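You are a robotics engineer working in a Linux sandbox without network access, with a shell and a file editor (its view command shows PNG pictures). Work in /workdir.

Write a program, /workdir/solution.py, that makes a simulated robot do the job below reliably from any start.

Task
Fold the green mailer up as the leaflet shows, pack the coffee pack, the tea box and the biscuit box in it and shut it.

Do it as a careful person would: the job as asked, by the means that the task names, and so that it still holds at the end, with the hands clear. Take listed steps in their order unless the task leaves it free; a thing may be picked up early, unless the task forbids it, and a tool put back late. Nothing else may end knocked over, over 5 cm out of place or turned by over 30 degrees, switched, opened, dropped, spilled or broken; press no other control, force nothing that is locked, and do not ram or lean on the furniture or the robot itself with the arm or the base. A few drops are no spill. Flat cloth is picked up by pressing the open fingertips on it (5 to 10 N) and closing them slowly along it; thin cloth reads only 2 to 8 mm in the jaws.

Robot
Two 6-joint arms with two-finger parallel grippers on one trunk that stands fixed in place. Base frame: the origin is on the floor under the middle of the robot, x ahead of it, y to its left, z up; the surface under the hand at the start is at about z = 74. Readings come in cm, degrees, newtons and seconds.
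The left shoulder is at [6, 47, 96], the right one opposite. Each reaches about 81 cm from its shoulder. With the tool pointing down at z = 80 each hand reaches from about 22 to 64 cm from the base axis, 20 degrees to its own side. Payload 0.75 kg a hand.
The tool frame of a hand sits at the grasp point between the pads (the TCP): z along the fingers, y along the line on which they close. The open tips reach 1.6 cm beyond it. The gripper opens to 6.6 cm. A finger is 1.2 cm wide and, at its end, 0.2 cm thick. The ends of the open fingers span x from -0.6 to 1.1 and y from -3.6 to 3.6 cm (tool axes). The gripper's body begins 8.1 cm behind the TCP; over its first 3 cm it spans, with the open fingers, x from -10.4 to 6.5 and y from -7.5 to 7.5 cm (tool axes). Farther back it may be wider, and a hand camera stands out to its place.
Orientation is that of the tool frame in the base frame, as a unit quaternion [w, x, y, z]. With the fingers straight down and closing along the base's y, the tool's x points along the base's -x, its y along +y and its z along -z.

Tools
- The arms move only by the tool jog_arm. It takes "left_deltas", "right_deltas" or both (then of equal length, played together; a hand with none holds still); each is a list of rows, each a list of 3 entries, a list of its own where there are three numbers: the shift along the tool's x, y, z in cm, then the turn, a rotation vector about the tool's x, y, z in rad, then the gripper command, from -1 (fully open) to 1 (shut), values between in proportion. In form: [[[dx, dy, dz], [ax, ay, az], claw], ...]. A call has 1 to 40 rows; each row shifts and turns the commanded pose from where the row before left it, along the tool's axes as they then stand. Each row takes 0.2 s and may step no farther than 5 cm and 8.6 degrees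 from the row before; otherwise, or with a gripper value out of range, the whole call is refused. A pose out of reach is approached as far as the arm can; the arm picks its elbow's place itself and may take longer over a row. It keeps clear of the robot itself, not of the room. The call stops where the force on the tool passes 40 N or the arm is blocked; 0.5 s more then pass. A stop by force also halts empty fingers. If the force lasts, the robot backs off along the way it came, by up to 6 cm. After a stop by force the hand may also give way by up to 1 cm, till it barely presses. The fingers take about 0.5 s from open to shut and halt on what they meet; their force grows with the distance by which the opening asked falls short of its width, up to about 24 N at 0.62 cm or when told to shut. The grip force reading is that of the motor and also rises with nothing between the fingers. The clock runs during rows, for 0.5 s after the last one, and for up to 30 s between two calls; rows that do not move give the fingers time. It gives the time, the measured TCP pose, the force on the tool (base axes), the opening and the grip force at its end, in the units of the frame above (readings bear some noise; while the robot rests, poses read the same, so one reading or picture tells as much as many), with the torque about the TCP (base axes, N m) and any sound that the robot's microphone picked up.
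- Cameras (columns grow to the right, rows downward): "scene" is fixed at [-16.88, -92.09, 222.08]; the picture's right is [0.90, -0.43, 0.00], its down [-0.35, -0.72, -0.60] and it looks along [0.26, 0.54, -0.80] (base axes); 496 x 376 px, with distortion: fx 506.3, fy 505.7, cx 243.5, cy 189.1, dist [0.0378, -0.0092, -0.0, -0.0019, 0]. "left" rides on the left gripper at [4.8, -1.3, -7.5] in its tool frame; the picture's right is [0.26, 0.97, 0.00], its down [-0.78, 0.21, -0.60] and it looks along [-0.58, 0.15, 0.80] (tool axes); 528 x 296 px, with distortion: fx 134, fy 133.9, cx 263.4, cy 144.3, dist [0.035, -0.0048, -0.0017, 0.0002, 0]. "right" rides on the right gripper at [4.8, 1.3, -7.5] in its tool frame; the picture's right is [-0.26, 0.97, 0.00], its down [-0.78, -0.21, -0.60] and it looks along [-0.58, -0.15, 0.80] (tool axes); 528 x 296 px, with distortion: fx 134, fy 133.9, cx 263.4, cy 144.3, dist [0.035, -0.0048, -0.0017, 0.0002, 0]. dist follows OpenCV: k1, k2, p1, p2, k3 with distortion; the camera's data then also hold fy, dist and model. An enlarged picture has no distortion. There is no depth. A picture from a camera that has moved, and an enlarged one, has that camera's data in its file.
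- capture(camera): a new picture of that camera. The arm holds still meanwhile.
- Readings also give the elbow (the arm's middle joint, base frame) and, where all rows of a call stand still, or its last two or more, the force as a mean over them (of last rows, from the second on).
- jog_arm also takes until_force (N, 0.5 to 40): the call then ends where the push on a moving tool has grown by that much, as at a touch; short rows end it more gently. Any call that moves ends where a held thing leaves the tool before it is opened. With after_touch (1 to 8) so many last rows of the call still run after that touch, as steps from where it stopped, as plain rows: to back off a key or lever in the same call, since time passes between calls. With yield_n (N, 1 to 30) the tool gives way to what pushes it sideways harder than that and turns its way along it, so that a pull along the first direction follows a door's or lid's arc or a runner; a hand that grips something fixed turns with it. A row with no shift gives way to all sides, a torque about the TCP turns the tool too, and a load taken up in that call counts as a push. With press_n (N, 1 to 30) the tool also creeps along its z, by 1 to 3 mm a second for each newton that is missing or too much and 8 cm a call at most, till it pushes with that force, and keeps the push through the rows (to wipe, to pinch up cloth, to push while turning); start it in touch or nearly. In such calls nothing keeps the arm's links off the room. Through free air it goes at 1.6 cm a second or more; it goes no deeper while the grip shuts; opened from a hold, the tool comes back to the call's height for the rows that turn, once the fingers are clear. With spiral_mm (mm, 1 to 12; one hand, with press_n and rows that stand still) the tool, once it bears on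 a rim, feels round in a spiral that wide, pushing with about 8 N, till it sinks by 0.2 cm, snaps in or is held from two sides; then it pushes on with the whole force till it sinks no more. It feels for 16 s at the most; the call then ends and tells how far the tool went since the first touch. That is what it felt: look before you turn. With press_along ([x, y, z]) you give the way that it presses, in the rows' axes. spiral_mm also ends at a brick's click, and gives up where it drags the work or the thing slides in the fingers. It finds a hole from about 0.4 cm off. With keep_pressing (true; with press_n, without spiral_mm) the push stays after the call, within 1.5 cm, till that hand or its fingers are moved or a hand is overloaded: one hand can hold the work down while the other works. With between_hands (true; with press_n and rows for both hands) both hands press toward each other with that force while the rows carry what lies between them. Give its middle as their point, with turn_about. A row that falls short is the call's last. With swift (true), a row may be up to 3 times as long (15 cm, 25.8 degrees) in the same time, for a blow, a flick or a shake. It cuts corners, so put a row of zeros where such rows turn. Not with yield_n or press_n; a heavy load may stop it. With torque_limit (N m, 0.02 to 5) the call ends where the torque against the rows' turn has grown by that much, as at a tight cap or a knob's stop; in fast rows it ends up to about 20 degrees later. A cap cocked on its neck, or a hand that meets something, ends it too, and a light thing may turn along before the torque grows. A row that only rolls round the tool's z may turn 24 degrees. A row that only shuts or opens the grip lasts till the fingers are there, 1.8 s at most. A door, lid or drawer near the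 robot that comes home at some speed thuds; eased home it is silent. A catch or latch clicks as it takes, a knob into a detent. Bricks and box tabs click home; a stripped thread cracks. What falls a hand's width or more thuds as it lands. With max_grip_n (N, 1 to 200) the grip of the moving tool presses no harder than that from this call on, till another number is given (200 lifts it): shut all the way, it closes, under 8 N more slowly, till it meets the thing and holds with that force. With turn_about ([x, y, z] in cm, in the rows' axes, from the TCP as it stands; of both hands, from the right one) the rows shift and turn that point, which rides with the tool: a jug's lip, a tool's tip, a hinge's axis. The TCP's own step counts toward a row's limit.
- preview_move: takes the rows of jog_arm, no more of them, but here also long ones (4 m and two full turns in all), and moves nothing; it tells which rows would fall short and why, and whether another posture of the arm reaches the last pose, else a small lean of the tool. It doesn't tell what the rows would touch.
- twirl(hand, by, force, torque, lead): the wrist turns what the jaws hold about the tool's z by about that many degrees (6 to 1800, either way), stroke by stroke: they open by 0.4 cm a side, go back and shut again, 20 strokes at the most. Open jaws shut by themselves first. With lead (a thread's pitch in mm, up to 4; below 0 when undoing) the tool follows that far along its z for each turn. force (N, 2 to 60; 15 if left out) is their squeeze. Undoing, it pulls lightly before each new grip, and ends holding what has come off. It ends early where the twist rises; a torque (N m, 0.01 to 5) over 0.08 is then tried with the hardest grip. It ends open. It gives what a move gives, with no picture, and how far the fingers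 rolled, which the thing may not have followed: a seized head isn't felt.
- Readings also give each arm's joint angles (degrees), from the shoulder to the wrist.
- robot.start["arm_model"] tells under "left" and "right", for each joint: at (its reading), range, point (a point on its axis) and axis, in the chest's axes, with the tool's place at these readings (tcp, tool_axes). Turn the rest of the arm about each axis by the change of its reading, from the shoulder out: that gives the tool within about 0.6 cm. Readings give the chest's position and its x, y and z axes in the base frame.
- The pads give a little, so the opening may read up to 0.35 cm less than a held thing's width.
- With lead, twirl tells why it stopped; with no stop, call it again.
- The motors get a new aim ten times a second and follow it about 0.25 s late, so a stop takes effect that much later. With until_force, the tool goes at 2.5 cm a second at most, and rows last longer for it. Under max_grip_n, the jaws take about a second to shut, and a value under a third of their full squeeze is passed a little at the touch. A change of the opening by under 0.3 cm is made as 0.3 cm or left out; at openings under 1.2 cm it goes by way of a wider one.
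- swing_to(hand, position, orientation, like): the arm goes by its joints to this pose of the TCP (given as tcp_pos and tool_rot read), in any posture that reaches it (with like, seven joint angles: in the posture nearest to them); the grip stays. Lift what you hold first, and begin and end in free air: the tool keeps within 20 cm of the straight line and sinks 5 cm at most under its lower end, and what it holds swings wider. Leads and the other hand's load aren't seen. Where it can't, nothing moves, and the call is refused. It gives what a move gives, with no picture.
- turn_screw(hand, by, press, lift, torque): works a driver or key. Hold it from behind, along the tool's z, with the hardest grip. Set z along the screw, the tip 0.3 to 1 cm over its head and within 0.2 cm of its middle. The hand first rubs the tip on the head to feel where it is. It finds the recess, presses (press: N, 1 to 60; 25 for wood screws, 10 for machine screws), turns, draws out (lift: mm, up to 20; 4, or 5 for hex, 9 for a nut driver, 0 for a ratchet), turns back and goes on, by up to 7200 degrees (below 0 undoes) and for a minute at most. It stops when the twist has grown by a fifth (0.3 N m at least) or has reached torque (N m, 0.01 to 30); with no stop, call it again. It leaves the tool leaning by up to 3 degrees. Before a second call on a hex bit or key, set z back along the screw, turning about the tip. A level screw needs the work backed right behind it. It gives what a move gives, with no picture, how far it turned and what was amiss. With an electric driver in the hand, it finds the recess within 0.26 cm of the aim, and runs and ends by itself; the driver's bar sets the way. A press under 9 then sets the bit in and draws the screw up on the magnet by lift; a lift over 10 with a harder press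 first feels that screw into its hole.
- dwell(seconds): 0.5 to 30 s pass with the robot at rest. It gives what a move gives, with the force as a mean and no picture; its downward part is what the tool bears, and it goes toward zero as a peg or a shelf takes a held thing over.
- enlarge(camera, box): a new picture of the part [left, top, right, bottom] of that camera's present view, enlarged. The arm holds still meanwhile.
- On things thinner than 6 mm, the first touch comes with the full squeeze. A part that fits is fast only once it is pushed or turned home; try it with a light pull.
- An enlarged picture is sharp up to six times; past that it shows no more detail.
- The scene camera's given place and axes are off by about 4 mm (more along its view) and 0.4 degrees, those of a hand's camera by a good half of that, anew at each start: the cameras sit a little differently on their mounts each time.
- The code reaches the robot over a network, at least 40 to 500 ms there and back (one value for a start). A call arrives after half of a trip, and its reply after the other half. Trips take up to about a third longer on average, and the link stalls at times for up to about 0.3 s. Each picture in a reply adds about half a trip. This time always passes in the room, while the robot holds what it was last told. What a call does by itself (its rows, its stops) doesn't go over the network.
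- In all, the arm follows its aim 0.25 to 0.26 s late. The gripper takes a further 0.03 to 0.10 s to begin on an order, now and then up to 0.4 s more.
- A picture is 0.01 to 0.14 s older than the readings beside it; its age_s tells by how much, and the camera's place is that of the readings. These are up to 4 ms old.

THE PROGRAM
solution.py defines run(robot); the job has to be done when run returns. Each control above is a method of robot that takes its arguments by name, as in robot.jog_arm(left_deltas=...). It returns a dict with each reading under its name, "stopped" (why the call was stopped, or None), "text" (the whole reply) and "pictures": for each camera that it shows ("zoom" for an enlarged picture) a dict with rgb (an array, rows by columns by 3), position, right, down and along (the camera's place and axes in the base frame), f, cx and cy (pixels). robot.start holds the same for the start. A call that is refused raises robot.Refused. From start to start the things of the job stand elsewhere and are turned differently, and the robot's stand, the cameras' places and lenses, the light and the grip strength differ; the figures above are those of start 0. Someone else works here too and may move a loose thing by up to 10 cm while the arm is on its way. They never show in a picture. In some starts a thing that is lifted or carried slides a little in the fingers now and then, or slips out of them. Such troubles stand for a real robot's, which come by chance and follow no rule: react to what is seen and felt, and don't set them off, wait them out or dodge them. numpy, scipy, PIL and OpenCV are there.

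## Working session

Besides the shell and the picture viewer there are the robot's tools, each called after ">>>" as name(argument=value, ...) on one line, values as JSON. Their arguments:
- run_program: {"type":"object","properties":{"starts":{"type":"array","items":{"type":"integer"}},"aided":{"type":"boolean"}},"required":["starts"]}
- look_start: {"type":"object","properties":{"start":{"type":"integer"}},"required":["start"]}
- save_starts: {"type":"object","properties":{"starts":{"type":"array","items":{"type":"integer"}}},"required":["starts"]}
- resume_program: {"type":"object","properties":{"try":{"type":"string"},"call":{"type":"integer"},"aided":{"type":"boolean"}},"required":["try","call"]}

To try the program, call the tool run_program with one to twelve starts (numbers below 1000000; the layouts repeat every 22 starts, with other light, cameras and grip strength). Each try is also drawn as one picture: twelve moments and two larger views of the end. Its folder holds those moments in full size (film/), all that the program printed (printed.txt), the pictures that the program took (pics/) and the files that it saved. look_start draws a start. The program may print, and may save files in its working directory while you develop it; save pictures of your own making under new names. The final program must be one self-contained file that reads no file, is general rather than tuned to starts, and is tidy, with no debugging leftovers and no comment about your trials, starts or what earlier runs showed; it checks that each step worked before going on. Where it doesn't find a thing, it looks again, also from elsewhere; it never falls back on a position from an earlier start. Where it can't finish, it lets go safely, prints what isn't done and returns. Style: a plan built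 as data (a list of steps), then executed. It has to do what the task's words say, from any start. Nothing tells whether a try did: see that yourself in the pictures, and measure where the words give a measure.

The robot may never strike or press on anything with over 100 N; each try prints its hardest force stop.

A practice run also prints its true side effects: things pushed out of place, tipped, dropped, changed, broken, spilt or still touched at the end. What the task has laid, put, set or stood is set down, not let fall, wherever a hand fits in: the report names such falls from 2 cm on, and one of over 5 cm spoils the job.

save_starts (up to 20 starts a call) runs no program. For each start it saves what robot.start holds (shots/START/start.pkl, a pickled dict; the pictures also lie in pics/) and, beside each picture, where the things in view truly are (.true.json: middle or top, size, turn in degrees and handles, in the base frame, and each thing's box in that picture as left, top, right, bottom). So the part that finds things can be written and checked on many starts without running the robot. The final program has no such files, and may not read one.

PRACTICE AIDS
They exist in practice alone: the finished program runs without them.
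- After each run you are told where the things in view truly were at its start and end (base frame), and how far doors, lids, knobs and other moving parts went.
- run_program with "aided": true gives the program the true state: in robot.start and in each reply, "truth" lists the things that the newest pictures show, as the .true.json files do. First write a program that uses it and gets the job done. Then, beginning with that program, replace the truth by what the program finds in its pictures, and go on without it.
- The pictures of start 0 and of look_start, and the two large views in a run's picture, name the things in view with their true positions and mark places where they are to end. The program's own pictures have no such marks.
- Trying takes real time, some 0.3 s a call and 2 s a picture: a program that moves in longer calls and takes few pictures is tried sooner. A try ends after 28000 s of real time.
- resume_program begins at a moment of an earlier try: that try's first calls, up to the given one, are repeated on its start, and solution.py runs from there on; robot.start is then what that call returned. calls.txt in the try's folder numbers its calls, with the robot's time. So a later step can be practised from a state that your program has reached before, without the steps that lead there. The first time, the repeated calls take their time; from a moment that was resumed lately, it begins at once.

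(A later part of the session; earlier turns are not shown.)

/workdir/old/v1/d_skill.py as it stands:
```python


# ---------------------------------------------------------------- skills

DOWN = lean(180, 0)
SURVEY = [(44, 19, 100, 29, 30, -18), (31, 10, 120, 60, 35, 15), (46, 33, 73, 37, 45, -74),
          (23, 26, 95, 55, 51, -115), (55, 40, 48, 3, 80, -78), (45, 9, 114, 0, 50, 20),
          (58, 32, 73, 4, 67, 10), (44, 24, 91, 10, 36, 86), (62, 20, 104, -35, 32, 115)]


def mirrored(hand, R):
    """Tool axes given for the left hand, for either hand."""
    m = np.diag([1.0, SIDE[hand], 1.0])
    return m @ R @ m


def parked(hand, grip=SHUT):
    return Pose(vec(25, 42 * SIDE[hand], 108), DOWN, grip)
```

```bash
cd /workdir && cat src/d_skill.py
```

```text
# ---------------------------------------------------------------- looking and getting about

# Joint angles from which a hand's camera sees the middle of the table in many different ways.
SURVEY = [(44, 19, 100, 29, 30, -18), (31, 10, 120, 60, 35, 15), (46, 33, 73, 37, 45, -74),
          (23, 26, 95, 55, 51, -115), (55, 40, 48, 3, 80, -78), (45, 9, 114, 0, 50, 20),
          (58, 32, 73, 4, 67, 10), (44, 24, 91, 10, 36, 86), (62, 20, 104, -35, 32, 115)]
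# From where a hand looks at the mailer, first and when in doubt: v and w of its fingertips, and its lean.
VANTAGES = [[(19, 21, 18), (29, 15, 52)], [(27, 29, 30)]]
LOOKOUTS = [(25, 42, 108), (44, 36, 104), (33, 20, 108)]


def lookout(hand, number=0):
    """A pose high over the hand's own side of the table; the first is where it waits."""
    return Pose(vec(*LOOKOUTS[number]) * (1, SIDE[hand], 1), DOWN, SHUT)


class Cell:
    """The robot, with what it has seen of the things on the table."""

    def __init__(self, robot):
        self.rig = Rig(robot)
        self.box = self.seen = None  # the mailer as it should be by now, and as it was last seen
        self.locked = set()  # folds that can no longer move
        self.goods = {}
        self.holder = None  # the hand that has hold of the front wall
        self.load = {}  # for a hand that carries one of the goods, that good's name and corners in the tool frame
        self.scene, self.scene_errors = View(robot.start['pictures']['scene']), np.zeros(6)

    def note(self, folds):
        self.box = self.box.but(folds)

    def clearance(self, hand, q, grip):
        """How much room an arm would have at these joint angles."""
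        rig, other = self.rig, OTHER[hand]
        points, carried = arm_points(rig.arms[hand], q, grip), None
        if hand in self.load:
            (p, R), (carried, corners) = rig.arms[hand].true_pose(q), self.load[hand]
            points = np.vstack([points, p + corners @ R.T])
        things = [self.box] * bool(self.box) + [g for g in self.goods.values() if g.name != carried and not g.base]
        return min(room_distance(points).min(), *(thing.distance(points).min() for thing in things),
                   cdist(points, arm_points(rig.arms[other], rig.joints(other), rig.grip[other])).min() - 2)

    def route(self, hand, end, grip):
        """The plainest way by joint angles that keeps clear of everything, or else the one with most room."""
        arm, start = self.rig.arms[hand], self.rig.goal[hand]

        def raised(q, by):
            p, R = arm.true_pose(q)
            higher = arm.joints_for(p + by * Z, R, q)
            return q if higher is None else higher

        def room(route):
            legs = [np.linspace(a, b, int(np.abs(b - a).max() / 4) + 2)[1:] for a, b in zip([start] + route, route)]
            return min(self.clearance(hand, q, grip) for q in np.vstack(legs))

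        enough = min(3.3, self.clearance(hand, start, grip), self.clearance(hand, end, grip)) - 0.3
        tried = []
        for via in ([], [self.rig.solve(hand, lookout(hand))]):
            for first, last in ((0, 0), (3, 3), (7, 0), (0, 7), (7, 7), (15, 15)):
                route = [raised(start, first)] * (first > 0) + via + [raised(end, last)] * (last > 0) + [end]
                tried.append((room(route), route))
                if tried[-1][0] >= enough:
                    return route
        return max(tried, key=lambda found: found[0])[1]

    def travel(self, hand, pose, bend=0):
        """Takes a hand through free air to a pose."""
        rig = self.rig
        end = rig.solve(hand, pose, bend=bend)
        if np.abs(end - rig.goal[hand]).max() > 0.1 or pose.grip != rig.grip[hand]:
            rig.steer({hand: self.route(hand, end, pose.grip)}, {hand: pose.grip}, carrying=hand in self.load)
        if hand in rig.astray or np.abs(rig.joints(hand) - end).max() > 6:
            rig.swing(hand, end)

    def park(self, *hands):
        for hand in hands:
            self.travel(hand, lookout(hand))

    def picture(self, hand):
        picture = self.rig.call('capture', camera=hand)['pictures'][hand]
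        return View(picture, self.rig.arms[hand], self.rig.joints(hand))

    def overview(self):
        return View(self.rig.call('capture', camera='scene')['pictures']['scene']).correct(self.scene_errors)

    def close_up(self):
        """The scene camera's enlarged picture of the mailer."""
        pixels, size = self.scene.project(np.vstack(self.box.faces())), self.scene.rgb.shape[1::-1]
        corners = np.clip([pixels.min(0) - 22, pixels.max(0) + 22], 0, size)
        reply = self.rig.call('enlarge', camera='scene', box=np.int32(corners).ravel().tolist())
        return View(reply['pictures']['zoom']).correct(self.scene_errors)

    def survey(self):
        """Finds the blank and the goods, and learns the errors of the arms and cameras from the blank."""
        rig, views, self.box = self.rig, [], None
        for hand in HANDS:
            rig.arms[hand].errors = np.zeros(17)
            rig.swing(hand, rig.solve(hand, lookout(hand)))
        rig.move({hand: lookout(hand) for hand in HANDS}, rest=3)
        for hand in HANDS:
            for q in [*SURVEY, rig.goal[hand]]:
                rig.steer({hand: [vec(*q)]}, {hand: SHUT})
                rig.learn(hand)
                views.append(self.picture(hand))
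        scene = self.overview()
        blank = search([scene] + views[::5], Mailer((0, 0, 0)),
                       np.arange(16, 52, 2), np.arange(-20, 25, 2), np.arange(-180, 180, 5))
        blank = calibrate(rig.arms, views, blank)
        if np.sort([likeness([view], blank) for view in views])[3] < 0.85:
            raise Trouble('the pictures of the blank do not agree')
        self.box = blank
        self.scene_errors = calibrate_scene(self.close_up(), blank)
        for name in SIZES:
            self.find(name, [scene.correct(self.scene_errors)] + views)
        self.seen = blank

    def vantage(self, hand, v, w, leaning):
        u = 9 if self.box.folds['back wall'] < 45 else 0
        pose = self.box.pose((u, v * SIDE[hand], w), mirrored(hand, lean(90, leaning, -90)))
        return lookout(hand, 2) if self.rig.arms[hand].joints_for(pose.p, pose.R) is None else pose

    def look(self, perhaps=None):
        """Finds where the mailer lies and how it is folded, with more pictures if it is not as expected.

        Its folds may lie anywhere between the expected ones and those given, or else those last seen."""
        hands, views = [hand for hand in HANDS if hand != self.holder], []
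        other = self.seen.but(perhaps or {})
        for stands, enough in zip(VANTAGES, (0.92, 0.8)):
            for hand, stand in product(hands, stands):
                self.travel(hand, self.vantage(hand, *stand))
                views.append(self.picture(hand))
            views.append(self.close_up())
            box = fit_mailer(views, self.box, other, self.locked)
            if likeness(views, box) < 0.92:
                near = [at + np.arange(-8, 9) * step for at, step in zip(self.box.place, (1.6, 1.6, 5))]
                moved = search(views, self.box, *near)
                moved = fit_mailer(views, moved, other.at(moved.place), self.locked)
                box = max(box, moved, key=lambda guess: likeness(views, guess))
            if likeness(views, box) > enough:
                self.box = self.seen = box
                return
        raise Trouble('the mailer is not to be seen clearly')

    def approach(self, hand, pose, bend=0):
        """Travels to a pose at the mailer and checks that it still lies there."""
        self.travel(hand, pose, bend)
        if 0 < likeness([self.picture(hand)], self.box) < 0.7:
            raise Trouble('the mailer has moved')

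    def in_box(self, place):
        return bool(self.locked) and (np.abs(self.box.local(vec(*place[:2], TABLE)))[:2] < (6, 9.5)).all()

    def recognise(self, name, views, near=None):
        """Searches pictures for one of the goods; None if it is not in them. Close by, it may lie on its side."""
        def best_in(xs, ys):
            return search(views, Good(name, (0, 0, 0)), xs, ys, np.arange(0, 180, 20)).place

        length, width, height = SIZES[name]
        sizes, good = [(length, width, height)], None
        if near is None:
            places, least = best_in(np.arange(18, 66, 2), np.arange(-58, 59, 2)) + np.outer((0, 60, 120), Z), 0.6
        else:
            places, least = [near, best_in(*(near[:2, None] + np.arange(-12, 13)))], 0.65
            sizes.append((length, height, width))
        for size, place in product(sizes, places):
            guess = fit_good(views, Good(name, place, CARD * self.in_box(place), size))
            if likeness(views, guess) > least:
                good, least = guess, likeness(views, guess) + 0.04
        return good

    def find(self, name, views=()):
        """Searches the whole table for one of the goods, from one lookout after another."""
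        good = views and self.recognise(name, views)
        for number in range(len(LOOKOUTS)):
            if not good:
                for hand in HANDS:
                    self.travel(hand, lookout(hand, number))
                good = self.recognise(name, [*map(self.picture, HANDS), self.overview()])
        if not good:
            raise Trouble(f'the {name} is nowhere to be seen')
        self.goods[name] = good

    def inspect(self, hand, name, over):
        """Looks at one of the goods from a pose over it, or on the table from beside that, where it does not glare.

        Tells whether it was seen there; if not, it is searched for."""
        rig, good, views = self.rig, self.goods[name], []
        stands = [shifted(over, over.R @ by) for by in ([0 * X] if good.base else [9 * Y, -9 * Y, 9 * X])]
        for stand in stands:
            if len(views) < 2 and rig.arms[hand].has_play(stand):
                if good.base or self.clearance(hand, rig.solve(hand, stand), stand.grip) > 2:
                    self.travel(hand, stand)
                    views.append(self.picture(hand))
        seen = views and self.recognise(name, views, good.place)
        if seen:
            self.goods[name] = seen
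        else:
            self.find(name)
        return bool(seen)


# ---------------------------------------------------------------- holding and moving the mailer

class Handler(Cell):
    """Holds the mailer down, or by its front wall, and shifts it over the table."""

    def lies_at(self, place, within):
        return (np.abs(self.box.place - place) < within).all()

    def press_down(self, hand, spot, axes, force, grip=SHUT, check=False):
        def at(w, down=0):
            return self.box.pose((*spot, w), axes, grip, push=(0, 0, -down))

        (self.approach if check else self.travel)(hand, at(8))
        self.rig.move({hand: [at(1.5), at(0.35), at(0.35, force)]}, step=2, rest=1)

    def lift_off(self, hand, by=10):
        pose = self.rig.target(hand)
        self.rig.move({hand: [pose, shifted(pose, by * Z)]})

    def slide(self, places, way_in, axes, down=0):
        """Sets a fingertip of each hand against the mailer and pushes it through places.

        way_in lists the left fingertip's points in the box frame; axes gives a hand's tool axes in that frame."""
        def at(box, hand, point, force=0):
            return box.pose(vec(*point) * (1, SIDE[hand], 1), axes(box, hand), push=(0, 0, -force))

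        rig, boxes = self.rig, [self.box]
        for hand in HANDS:
            self.approach(hand, at(self.box, hand, way_in[0]))
        for place in places:
            boxes += boxes[-1].on_the_way(place, 4)
        rig.move({h: [at(self.box, h, point) for point in way_in[1:]] for h in HANDS}, step=1.5, rest=1)
        rig.move({h: [at(box, h, way_in[-1], down) for box in boxes] for h in HANDS}, step=1, turn_step=3, rest=1)
        self.box = boxes[-1]
        rig.move({h: [at(self.box, h, point) for point in way_in[::-1]] for h in HANDS}, step=2)

    def lay_blank(self, place):
        """Steers the flat blank by the notches between its back ears and its wings.

        It trails the fingertips, so a small correction is overdone."""
        def axes(box, hand):
            x, y, _ = self.rig.arms[hand].shoulder - box.point(13, 12 * SIDE[hand], 0)
            return box.R.T @ lean(np.degrees(np.arctan2(y, x)), np.interp(np.hypot(x, y), [46, 72], [0, 45]))

        if self.lies_at(place, (4, 4, 8)):
            place = place + (place - self.box.place) / 2
        nearer = np.r_[min(self.box.place[0], place[0]), self.box.place[1:]]
        self.slide([nearer, place], [(13.4, 13.9, 8), (13.4, 13.9, 0.8), (13.3, 13.5, 0.05), (12.95, 11.8, 0.05)],
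                   axes, down=2)

    def push_blank(self, place):
        """Pushes the blank outward by the corners between its front ears and its side walls."""
        way_in = [(-7.8, 17.3, 8), (-7.8, 17.3, 1.2), (-7.6, 16.5, 0.6), (-7.4, 16.4, 0.1), (-6.9, 16.4, 0.05)]
        self.slide([place], way_in, lambda box, hand: turn(Y, 17) @ mirrored(hand, lean(90, 25, -90)), down=2)

    def draw_near(self, place):
        """Draws the box toward the robot by its back wall."""
        start = np.r_[self.box.point(-1.5, 0, 0)[:2], self.box.place[2]]
        self.slide([start, place], [(10, 17, 11), (9.8, 13.5, 2.8), (9.8, 8.5, 2.8), (9.1, 8.5, 2.8)],
                   lambda box, hand: mirrored(hand, lean(103, 53, 18)))

    def clamp_pose(self, hand, gap=0, angle=90, down=0, box=None):
        height = 4.3 if any(good.base for good in self.goods.values()) else 3.6
        point = vec(-6.15 - height * cos(angle), 4 * SIDE[hand], CARD / 2 + height * sin(angle))
        axes = turn(Y, max(angle, 80) - 90) @ mirrored(hand, lean(90, 30, 180))
        return (box or self.box).pose(point, axes, grip_for(gap), push=(0, 0, -down))

    def clamp(self, hand, place=None):
        """Has a hand hold the front wall upright, and carries the mailer by it to a place.

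        If the mailer is turned too far for that hand's wrist, the other hand first sets it straight."""
        rig, fresh = self.rig, self.holder != hand
        if fresh:
            if SIDE[hand] * self.box.place[2] > 17:
                self.clamp(OTHER[hand], (42, -2, 0))
            self.unclamp()
            self.park(OTHER[hand])
            angle = np.clip(0.75 * self.box.folds['front wall'] + 22.5, 62, 90)
            astride = self.clamp_pose(hand, 3.5 if self.locked else 5, angle)
            self.approach(hand, backed(astride, 9))
            rig.move({hand: astride}, step=1.5, rest=1)
            self.holder = hand
            closing = [(3, angle), (2, (angle + 90) / 2), (1, 90), (0, 90)]
            rig.move({hand: [self.clamp_pose(hand, *way) for way in closing]}, step=0.5, rest=4, max_grip_n=200)
            self.note({'front wall': 90})
        if place is not None and not self.lies_at(place, (1.5, 1.5, 4)):
            self.park(OTHER[hand])
            boxes, fresh = self.box.on_the_way(place, 4), True
            rig.move({hand: [self.clamp_pose(hand, box=box) for box in boxes]}, step=1.5, turn_step=3, rest=1)
            self.box = boxes[-1]
        if fresh:
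            rig.move({hand: self.clamp_pose(hand, down=6)})
            self.look()
            if np.linalg.norm(self.clamp_pose(hand).p - rig.pose(hand).p) > 2:
                self.unclamp()
                raise Trouble('the front wall is not in the jaws')

    def tip_back(self, angle):
        """Tips the clamped tray about the foot of its back wall, which lifts its flat sides off the table."""
        pose, foot, R = self.clamp_pose(self.holder), self.box.point(6.15, 0, 0), turn(self.box.R @ Y, angle)
        tipped = Pose(foot + R @ (pose.p - foot), R @ pose.R, pose.grip)
        self.rig.move({self.holder: tipped}, step=1, turn_step=4, rest=1)
        if not angle:
            self.rig.move({self.holder: self.clamp_pose(self.holder, down=6)})

    def unclamp(self):
        hand, self.holder = self.holder, None
        if hand:
            self.note({'front wall': 90 if self.locked else 79})
            astride = self.clamp_pose(hand, 3.5, 90 if self.locked else 84)
            self.rig.move({hand: self.rig.target(hand)})
            self.rig.move({hand: self.rig.target(hand)._replace(grip=astride.grip)}, rest=3)
            self.rig.move({hand: [astride, backed(astride, 9)]}, step=2)
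            self.park(hand)

    def carry_to(self, place):
        self.clamp(self.holder or 'left', place)
        self.unclamp()
```

```bash
cd /workdir && cat src/f_pack.py src/g_plan.py
```

```text
# ---------------------------------------------------------------- the goods

PICKING_AXES = [tilt(*by) for by in product((0, 15, -15), (0, 10, -10))]
DRAGGING_AXES = [tilt(*by) for by in product((0, 15, -15, 30, -30), (0, 15, -15), (0, 180, 90, -90))]
PACKING_AXES = tilt(-14, 0, 180)
PACKED_U = 0.6  # leaves room for the flap behind the front wall
PACKED_EDGE = 8.5  # leaves room for the wings along the side walls


def own_hand(thing):
    return 'left' if thing.place[1] > 0 else 'right'


class Packer(Folder):
    """Picks the goods up and sets them down."""

    def room_at(self, hand, pose):
        """How much room a hand has at a pose low over the table, counted up to what is enough."""
        arm = self.rig.arms[hand]
        if not (arm.has_play(pose) and arm.has_play(shifted(pose, 8 * Z))):
            return -np.inf
        body = arm_points(arm, self.rig.solve(hand, pose), pose.grip)
        return min(room_distance(body[body[:, 2] > TABLE + 4]).min(), 1.5)

    def grasp_for(self, name, depth, orientations):
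        """The tool axes, in the good's frame, that take it most squarely; None if the hand has no room there."""
        good = self.goods[name]
        hand, choices = own_hand(good), []
        for axes, way in product(orientations, (good, good.at(good.place + (0, 0, 180)))):
            pose = way.pose((0, 0, good.size[2] - depth), axes, OPEN)
            if (room := self.room_at(hand, pose)) > 1:
                roll = self.rig.solve(hand, pose)[5]
                choices.append((room - np.abs(axes[:2, 2]) @ (0.5, 2.5) - abs(roll + 20) / 2000, way, axes))
        _, self.goods[name], axes = max(choices, key=lambda choice: choice[0], default=(0, good, None))
        return axes

    def drag(self, name):
        """Draws one of the goods to a free spot, with a fingertip on its top."""
        def at(place, axes, over=0, down=0):
            return Pose(vec(*place[:2], TABLE + good.size[2] + over) - axes @ fingertip(), axes, SHUT, -down * Z)

        good = self.goods[name]
        if good.base:
            raise Trouble(f'the {name} is out of reach')
        hand = own_hand(good)
        start, end = good.place, np.r_[self.free_spots(good, hand)[0][:2], good.place[2]]
        axes = max(DRAGGING_AXES, key=lambda axes: min(self.room_at(hand, at(place, axes)) for place in (start, end)))
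        self.travel(hand, at(start, axes, 6))
        self.rig.move({hand: [at(start, axes, 1), at(start, axes), at(start, axes, down=5)]}, step=1.5, rest=1)
        self.rig.move({hand: at(end, axes, down=5)}, step=0.7, rest=1)
        self.lift_off(hand, 6)
        self.goods[name] = good.at(end)

    def hover(self, name, depth, orientations):
        """Brings an open hand over one of the goods, and follows it if it is moved; gives the hand and its axes."""
        def over(height):
            return self.goods[name].pose((0, 0, self.goods[name].size[2] - depth + height), axes, OPEN)

        earlier = np.inf
        for _ in range(5):
            hand, axes = own_hand(self.goods[name]), self.grasp_for(name, depth, orientations)
            self.park(OTHER[hand])
            if axes is None:
                self.drag(name)
            elif self.inspect(hand, name, over(9)) and (axes := self.grasp_for(name, depth, orientations)) is not None:
                good = self.goods[name]
                self.travel(hand, over(8 if good.base else 5))
                latest = self.recognise(name, [self.picture(hand)], good.place) or good
                if np.linalg.norm(latest.origin - good.origin) < 2 or np.linalg.norm(earlier - good.origin) < 1:
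                    return hand, axes
                self.goods[name], earlier = latest, good.origin
        raise Trouble(f'the hand cannot get over the {name}')

    def pick(self, name, depth, orientations):
        """Takes one of the goods by its long sides; gives the hand, and a function for its pose at a place."""
        def at(place, base, grip=SHUT):
            return good.at(place, base).pose((0, 0, good.size[2] - depth), axes, grip)

        hand, axes = self.hover(name, depth, orientations)
        rig, good = self.rig, self.goods[name]
        rig.move({hand: at(good.place, good.base, OPEN)}, step=1, rest=1)
        if rig.pose(hand).p[2] - rig.target(hand).p[2] > 0.5 * depth:
            self.lift_off(hand)
            raise Trouble(f'a finger has come down on the {name}')
        grasp = at(good.place, good.base)
        rig.move({hand: grasp}, rest=9, max_grip_n=20)
        if abs(rig.gap(hand) - good.size[1]) > 0.7:
            raise Trouble(f'the {name} is not in the jaws')
        self.load[hand] = name, (good.corners() - grasp.p) @ grasp.R
        rig.move({hand: at(good.place, 8.3 if good.base else 1.5)}, step=1.5, carrying=True)
        return hand, at

    def set_down(self, hand, at, place, base, play):
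        """Lowers the good that a hand carries, opens by play and rises."""
        rig, good = self.rig, self.goods[self.load[hand][0]]
        if rig.gap(hand) < good.size[1] - 0.7:
            raise Trouble(f'the {good.name} has slipped out')
        rig.move({hand: at(place, base + 1.3)}, step=1.2, rest=1, carrying=True)
        rig.trim(hand, carrying=True)
        rig.move({hand: at(place, base - 0.1)}, step=0.7, rest=1, carrying=True)
        grip = grip_for(good.size[1] + play)
        rig.move({hand: at(place, base - 0.1, grip)}, rest=3, max_grip_n=200)
        del self.load[hand]
        self.goods[good.name] = good.at(place, base)
        rig.move({hand: [at(place, base + 3, grip), at(place, base + 11, grip)]}, step=1.5, rest=1)
        self.inspect(hand, good.name, at(place, base + 11, OPEN))

    def is_aside(self, name):
        corners = self.goods[name].corners()
        return np.abs(corners[:, 1]).min() > 34.5 and corners[:, 0].min() > 23

    def free_spots(self, good, hand):
        """Places at a hand's side of the table, the nearest one that the other goods leave free first."""
        others = [other for other in self.goods.values() if other.name != good.name]

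        def cost(place):
            corners = good.at(place).corners()
            room = min(other.distance(np.linspace(corners, corners[::-1], 5).reshape(-1, 3)).min() for other in others)
            turned = abs((place[2] - good.place[2] + 180) % 360 - 180)
            return np.hypot(*(place - good.place)[:2]) + 20 * max(4 - room, 0) + turned / 100

        return sorted(np.array(list(product(range(30, 54, 2), (39, 43, 48), (0, 180)))) * (1, SIDE[hand], 1), key=cost)

    def set_aside(self, name):
        """Moves one of the goods out of the room that the folding takes."""
        hand, at = self.pick(name, 1.9, PICKING_AXES)
        place = min(self.free_spots(self.goods[name], hand), key=lambda p: not self.rig.arms[hand].has_play(at(p, 0)))
        self.travel(hand, at(place, 1.5))
        self.set_down(hand, at, place, 0, 1.4)

    def packed_corners(self, name):
        return self.box.local(self.goods[name].corners())

    def is_packed(self, name):
        return bool(self.goods[name].base) and (np.abs(self.packed_corners(name))[:, :2] < (6.2, 9.7)).all()

    def pack(self, name, depth, v=None):
        """Sets one of the goods into the box, at v or else between the others."""
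        def in_base(across):
            return np.r_[self.box.point(PACKED_U, across, 0)[:2], self.box.place[2]]

        if v is None:
            edges = [self.packed_corners(other)[:, 1] for other in self.goods if other != name]
            v = np.mean([edge[np.abs(edge).argmin()] for edge in edges])
        hand, at = self.pick(name, depth, [PACKING_AXES])
        if not self.goods[name].base:
            beside = in_base(19 * SIDE[hand])
            self.travel(hand, at(beside, 1.5))
            self.rig.move({hand: at(beside, 8.3)}, carrying=True)
        self.rig.move({hand: at(in_base(v), 8.3)}, rest=1, carrying=True)
        self.set_down(hand, at, in_base(v), CARD, 0.35)
        if all(good.base for good in self.goods.values()):
            self.check_packed(hand)

    def outer_edge(self, name):
        return np.abs(self.packed_corners(name)[:, 1]).max()

    def shove(self, name):
        """Pushes a packed good up to its side wall, with the hand from across the box."""
        u, v, _ = self.box.local(self.goods[name].origin)
        side, half = np.sign(v), self.goods[name].size[1] / 2
        hand, end = 'right' if side > 0 else 'left', PACKED_EDGE - half

        def at(middle, w):
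            return self.box.pose((u, side * (middle - half - 0.6), w), mirrored(hand, tilt(-6, 10, 90)), grip_for(3.5))

        self.park(OTHER[hand])
        self.approach(hand, at(abs(v) - 1.2, 13))
        self.rig.move({hand: at(abs(v) - 1.2, 1.4)}, step=2)
        self.rig.move({hand: at(end, 1.4)}, step=0.5, rest=1)
        self.rig.move({hand: [at(end - 1, 1.4), at(end - 1, 13)]}, rest=1)
        self.inspect(hand, name, at(end - 1, 13)._replace(grip=OPEN))

    def check_packed(self, hand):
        """Looks where all the goods lie in the box."""
        self.park(OTHER[hand])
        self.travel(hand, self.box.pose((PACKED_U, 0, 13), PACKING_AXES, OPEN))
        views = [self.picture(hand)]
        for name, good in self.goods.items():
            self.goods[name] = self.recognise(name, views, good.place) or good

    def draw_in(self, name):
        """Draws a packed good away from its side wall, with a fingertip on its top."""
        u, v, _ = self.box.local(self.goods[name].origin)
        hand, end = 'left' if v > 0 else 'right', v - np.sign(v) * (self.outer_edge(name) - PACKED_EDGE + 0.3)

        def at(v, over=0, down=0):
            return self.box.pose((u, v, CARD + self.goods[name].size[2] + over), PACKING_AXES, push=(0, 0, -down))

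        self.park(OTHER[hand])
        self.approach(hand, at(v, 9))
        self.rig.move({hand: [at(v, 1), at(v), at(v, down=5)]}, step=1.5, rest=1)
        self.rig.move({hand: at(end, down=5)}, step=0.3, rest=1)
        self.rig.move({hand: [at(end), at(end, 9)]}, step=1.5)
        self.look()
        self.check_packed(hand)


# ---------------------------------------------------------------- shutting the box

class Job(Packer):
    """Shuts the packed box, and gets the hands free when something has gone wrong."""

    def crease_flap(self):
        """Slides the open jaws over the flap from its side and bends it."""
        self.clamp('right')
        rig, lid, start = self.rig, self.box.folds['lid'], self.box.folds['flap']

        def at(angle, gap=0.7, v=7):
            box = self.box.but({'lid': lid + angle / 15, 'flap': angle})
            return box.pose(box.spot('flap', 27.42, v), box.axes('flap') @ lean(90, 90, -90), grip_for(gap))

        self.travel('left', at(start, 6.6, 19))
        rig.move({'left': at(start, 6.6)}, step=2, rest=1)
        for gap in (1.3, 0.7):
            rig.move({'left': at(start, gap)}, rest=3)
        rig.move({'left': [*map(at, span(start, 120, 17))]}, rest=1)
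        rig.wait(3)
        rig.move({'left': [*map(at, span(120, 55, 17))]})
        rig.move({'left': at(55, 3.3)}, rest=2)
        rig.move({'left': at(55, 3.3, 20)})
        self.unclamp()

    def fold_wings(self, place):
        """Holds the lid by both wings, creases it, and lowers it with the wings folded in.

        On the way the box is slid out to a place where the wrists have room behind the wings."""
        rig, folds = self.rig, self.box.folds

        def at(hand, lid, wing, gap=0, down=0, box=None):
            box, panel = (box or self.box).but({'lid': lid, hand + ' wing': wing}), hand + ' wing'
            axes = box.axes(panel) @ mirrored(hand, lean(49, 90, -90))
            return box.pose(box.spot(panel, 19.95, 12.38 * SIDE[hand]), axes, grip_for(gap), push=(0, 0, -down))

        def found(hand, gap):
            return at(hand, folds['lid'], folds[hand + ' wing'], gap)

        def both(way, down, **pace):
            rig.move({h: [at(h, lid, wing, down=down) for lid, wing in way] for h in HANDS}, rest=1, **pace)

        for hand in HANDS:
            self.approach(hand, backed(found(hand, 6.6), 7), bend=-1)
        for gap in (6.6, 1.3):
            rig.move({h: found(h, gap) for h in HANDS}, step=2, rest=3)
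        rig.move({h: found(h, 0) for h in HANDS}, rest=4, max_grip_n=12)
        start = min(folds['lid'], 8)
        both([(start, np.mean([folds[h + ' wing'] for h in HANDS]) / 2), (start, -5), (0, -5)], 2)
        boxes = self.box.on_the_way(place, 5)
        rig.move({h: [at(h, lid, -5, down=4, box=box) for lid, box in zip((14, 28, 42, 56, 70), boxes)] for h in HANDS},
                 step=2, rest=1)
        self.box = boxes[-1]
        rig.wait(10)
        both([(50, 0), (30, 0), (8, 0)], 2)
        both([(8, wing) for wing in span(0, 92, 16)], 1, turn_step=2.5)
        both([(lid, 92) for lid in span(8, 39, 8)], 2)
        rig.wait(4)
        both([(39, 90)], 0)
        rig.move({h: at(h, 39, 90, 2.2) for h in HANDS}, rest=6, max_grip_n=200)
        out = {h: backed(at(h, 39, 90, 2.2), 5.3) for h in HANDS}
        rig.move(out, step=1, rest=1)
        away = [vec(0, 6, 0), vec(2, 12, 8)]
        rig.move({h: [shifted(out[h], by * (1, SIDE[h], 1)) for by in away] for h in HANDS}, step=2)

    def tuck_flap(self):
        """Leads the flap in behind the front wall, while the right hand backs the box."""
        rig, box = self.rig, self.box
        lid, flap = box.folds['lid'], box.folds['flap']

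        def finger(lid, flap, gap=0.25):
            point = box.but({'lid': lid, 'flap': flap}).spot('flap', 27.72, -2, -gap)
            axes = turn(Y, -np.interp(lid, [55, 62, 71], [16, 22, 28])) @ lean(90, 14)
            return box.pose(point, axes, grip_for(4.5), -1)

        def backstop(u, w=4.2):
            return box.pose((u, -1.5, w), turn(Y, 20) @ lean(-90, 20, 90), grip_for(5))

        self.approach('right', backstop(10, 16))
        self.travel('left', finger(lid, flap, 7))
        rig.move({'right': [backstop(8.5), backstop(7)]}, step=1.5)
        way = [(lid, flap), (lid + 2, max(flap, 75)), (max(lid + 5, 52), 100), (max(lid + 7, 56), 114)]
        rig.move({'left': [finger(*angles) for angles in way]}, step=1, rest=1)
        rig.move({'left': [finger(61, 117), finger(66, 116), finger(71, 112)]}, step=0.7, rest=1)
        rig.move({'left': [finger(71, 108, 1), backed(finger(71, 108, 1), 8)]})
        rig.move({'right': [backstop(8.5), backstop(10, 16)]})

    def press_lid(self):
        def at(angle, gap=0.25, force=0):
            return self.box.pose(self.on_lid(angle, 10, 0, -gap), tilt(-10, 12, 180), push=(0, 0, -force))

        start = self.box.folds['lid']
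        self.park('right')
        self.approach('left', at(start - 2, 4))
        self.rig.move({'left': [at(start), *map(at, span(start, 90, 7)), at(90, force=7)]}, step=0.7, rest=2)
        self.rig.wait(15)
        self.rig.move({'left': [at(90), at(90, 8)]}, step=1)

    def let_go(self):
        """Frees each hand that is at work; a good that is still held is first put back on the table."""
        rig = self.rig
        for hand, (name, _) in list(self.load.items()):
            try:
                if rig.gap(hand) > 2:
                    self.put_back(hand, self.goods[name])
            finally:
                del self.load[hand]
        for hand in HANDS:
            if hand != self.holder and self.clearance(hand, rig.joints(hand), rig.grip[hand]) < 3:
                pose = rig.pose(hand)._replace(grip=min(rig.grip[hand], grip_for(rig.gap(hand) + 1.5)))
                rig.move({hand: pose}, rest=3, max_grip_n=200)
                rig.move({hand: [backed(pose, 5), shifted(backed(pose, 8), 3 * Z)]}, step=1.5)

    def put_back(self, hand, good):
        pose, corners = self.rig.pose(hand), self.load[hand][1]
        under = pose.p[2] - (pose.p + corners @ pose.R.T)[:, 2].min()
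        x, y, _ = self.free_spots(good, hand)[0]
        self.rig.move({hand: pose._replace(p=vec(*pose.p[:2], TABLE + under + 8.5))}, carrying=True)
        self.travel(hand, pose._replace(p=vec(x, y, TABLE + under + 4)))
        self.rig.move({hand: pose._replace(p=vec(x, y, TABLE + under))}, step=1.2, rest=1, carrying=True)
        self.goods[good.name] = good.at((x, y, 0), 0)


# ---------------------------------------------------------------- the plan

# act(job) does a step and done(job) tells whether it is done. folds are the angles at which the
# creases should then come to rest; the mailer is looked at afterwards unless they are None.
# needs names an earlier step that must still hold; locks are the folds that the step fixes for good.
Step = namedtuple('Step', 'name act done folds needs locks', defaults=[None, None, ()])
TRIES = 8


def do(skill, *args):
    return lambda job: skill(job, *args)


def folded(least):
    return lambda job: all(job.box.folds[name] >= angle for name, angle in least.items())


def either(*checks):
    return lambda job: any(check(job) for check in checks)


def ear_steps(hand, place):
    return [Step(f'fold the {hand} {end} ear in', do(Job.fold_ear, hand, end, top, place),
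                 folded({f'{hand} {end} ear': 62}), {f'{hand} {end} ear': rest})
            for end, top, rest in (('back', 158, 85), ('front', 152, 92))]


def side_steps(hand, place):
    outer, inner = hand + ' outer wall', hand + ' inner wall'
    upright = dict.fromkeys([outer, inner, hand + ' front ear', hand + ' back ear', 'front wall', 'back wall'], 90)
    return [Step(f'curl the {hand} side', do(Job.curl_side, hand, place), folded({outer: 35, inner: 15}),
                 {outer: 50, inner: 31}),
            Step(f'roll and lock the {hand} side', do(Job.roll_side, hand, place),
                 lambda job: inner in job.locked and job.box.folds[outer] > 80, upright,
                 needs=f'curl the {hand} side', locks=upright)]


def packing_steps(name, depth, v):
    return [Step(f'pack the {name}', do(Job.pack, name, depth, v), do(Job.is_packed, name)),
            Step(f'push the {name} to its wall', do(Job.shove, name),
                 lambda job: job.outer_edge(name) > PACKED_EDGE - 0.35)]


def room_step(name):
    return Step(f'leave room for a wing beside the {name}', do(Job.draw_in, name),
                lambda job: job.outer_edge(name) < PACKED_EDGE + 0.4)


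def make_plan():
    near, far, middle, outmost, closing = (31.5, -2, 0), (43.5, -2, 0), (39.5, 1, 0), (51.5, 0, 0), (37, -3, -5)
    facing = {'left': (42, -2, -12), 'right': (42, -2, 12)}
    wings_in = {'lid': 27, 'left wing': 72, 'right wing': 72}
    return [
        Step('find the blank and the goods', Job.survey, lambda job: job.seen is not None),
        *(Step(f'set the {name} aside', do(Job.set_aside, name), do(Job.is_aside, name)) for name in SIZES),
        Step('lay the blank straight', do(Job.lay_blank, near), do(Job.lies_at, near, (1.5, 2, 5)), {}),
        Step('lift the right wing', Job.lift_wing, either(folded({'right wing': 7}), folded({'back wall': 10})),
             {'right wing': 16}),
        Step('bend the front wall', Job.bend_front_wall, folded({'front wall': 9}), {'front wall': 18},
             needs='lift the right wing'),
        Step('raise the back wall', Job.raise_back_wall, folded({'back wall': 68}),
             {'back wall': 86, 'lid': 3, 'left back ear': -35, 'right back ear': -35}, needs='lift the right wing'),
        Step('push the blank outward', do(Job.push_blank, far), do(Job.lies_at, far + 2 * X, (4, 5, 10)), {}),
        Step('raise the front wall', Job.raise_front_wall, folded({'front wall': 58}), {'front wall': 76}),
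        *ear_steps('right', facing['right']),
        *ear_steps('left', facing['left']),
        *side_steps('left', facing['left']),
        Step('lean the lid back', Job.lean_lid_back, lambda job: job.box.folds['lid'] < -15, {'lid': -30}),
        *side_steps('right', facing['right']),
        Step('set the tray straight', do(Job.carry_to, middle),
             lambda job: not job.holder and job.lies_at(middle, (2.5, 2.5, 6)), {}),
        *packing_steps('coffee pack', 2.1, 3.3),
        *packing_steps('tea box', 2.0, -3.1),
        Step('pack the biscuit box', do(Job.pack, 'biscuit box', 1.0), do(Job.is_packed, 'biscuit box')),
        *map(room_step, SIZES),
        Step('crease the flap', Job.crease_flap, folded({'flap': 40}), {'flap': 54}),
        Step('fold the wings in', do(Job.fold_wings, outmost), folded(wings_in),
             {'lid': 37, 'left wing': 86, 'right wing': 86}),
        Step('draw the box near', do(Job.draw_near, closing), lambda job: job.box.place[0] < 41, {}),
        Step('tuck the flap in', Job.tuck_flap, folded({'lid': 58, 'flap': 85}), {'lid': 67, 'flap': 108},
             needs='fold the wings in'),
        Step('press the lid shut', Job.press_lid, folded({'lid': 85, 'flap': 80}), {'lid': 89, 'flap': 91},
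             needs='tuck the flap in'),
    ]


def attempt(name, *actions):
    """Does things in turn, up to the first that gets into trouble; tells whether all went well."""
    try:
        for action in actions:
            action()
    except Trouble as trouble:
        print(f'{name}: {trouble}')
        return False
    return True


def perform(job, step):
    """Tries a step once, and looks at what came of it."""
    if not attempt(step.name, lambda: step.act(job)):
        attempt('letting go', job.let_go)
        seen = not job.seen or attempt('looking', lambda: job.look(step.folds))
    else:
        seen = step.folds is None or attempt('looking', lambda: job.note(step.folds), job.look)
    if not seen:
        job.box = job.seen


def execute(job, plan):
    """Works through the plan; gives the steps that are left undone."""
    names, tries, i = [step.name for step in plan], Counter(), 0
    while i < len(plan):
        step = plan[i]
        if step.done(job):
            job.locked.update(step.locks)
            if step.locks:
                job.note(step.locks)
            i += 1
        elif tries[i] == TRIES:
            break
        elif step.needs and not plan[names.index(step.needs)].done(job):
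            tries[i] += 1
            i = names.index(step.needs)
        else:
            tries[i] += 1
            perform(job, step)
    return plan[i:]


def run(robot):
    job = Job(robot)
    undone = execute(job, make_plan())
    attempt('clearing the hands', job.unclamp, lambda: job.park(*HANDS))
    if undone:
        print('Not done: ' + '; '.join(step.name for step in undone))
    else:
        print('The mailer is folded, packed and shut.')
```

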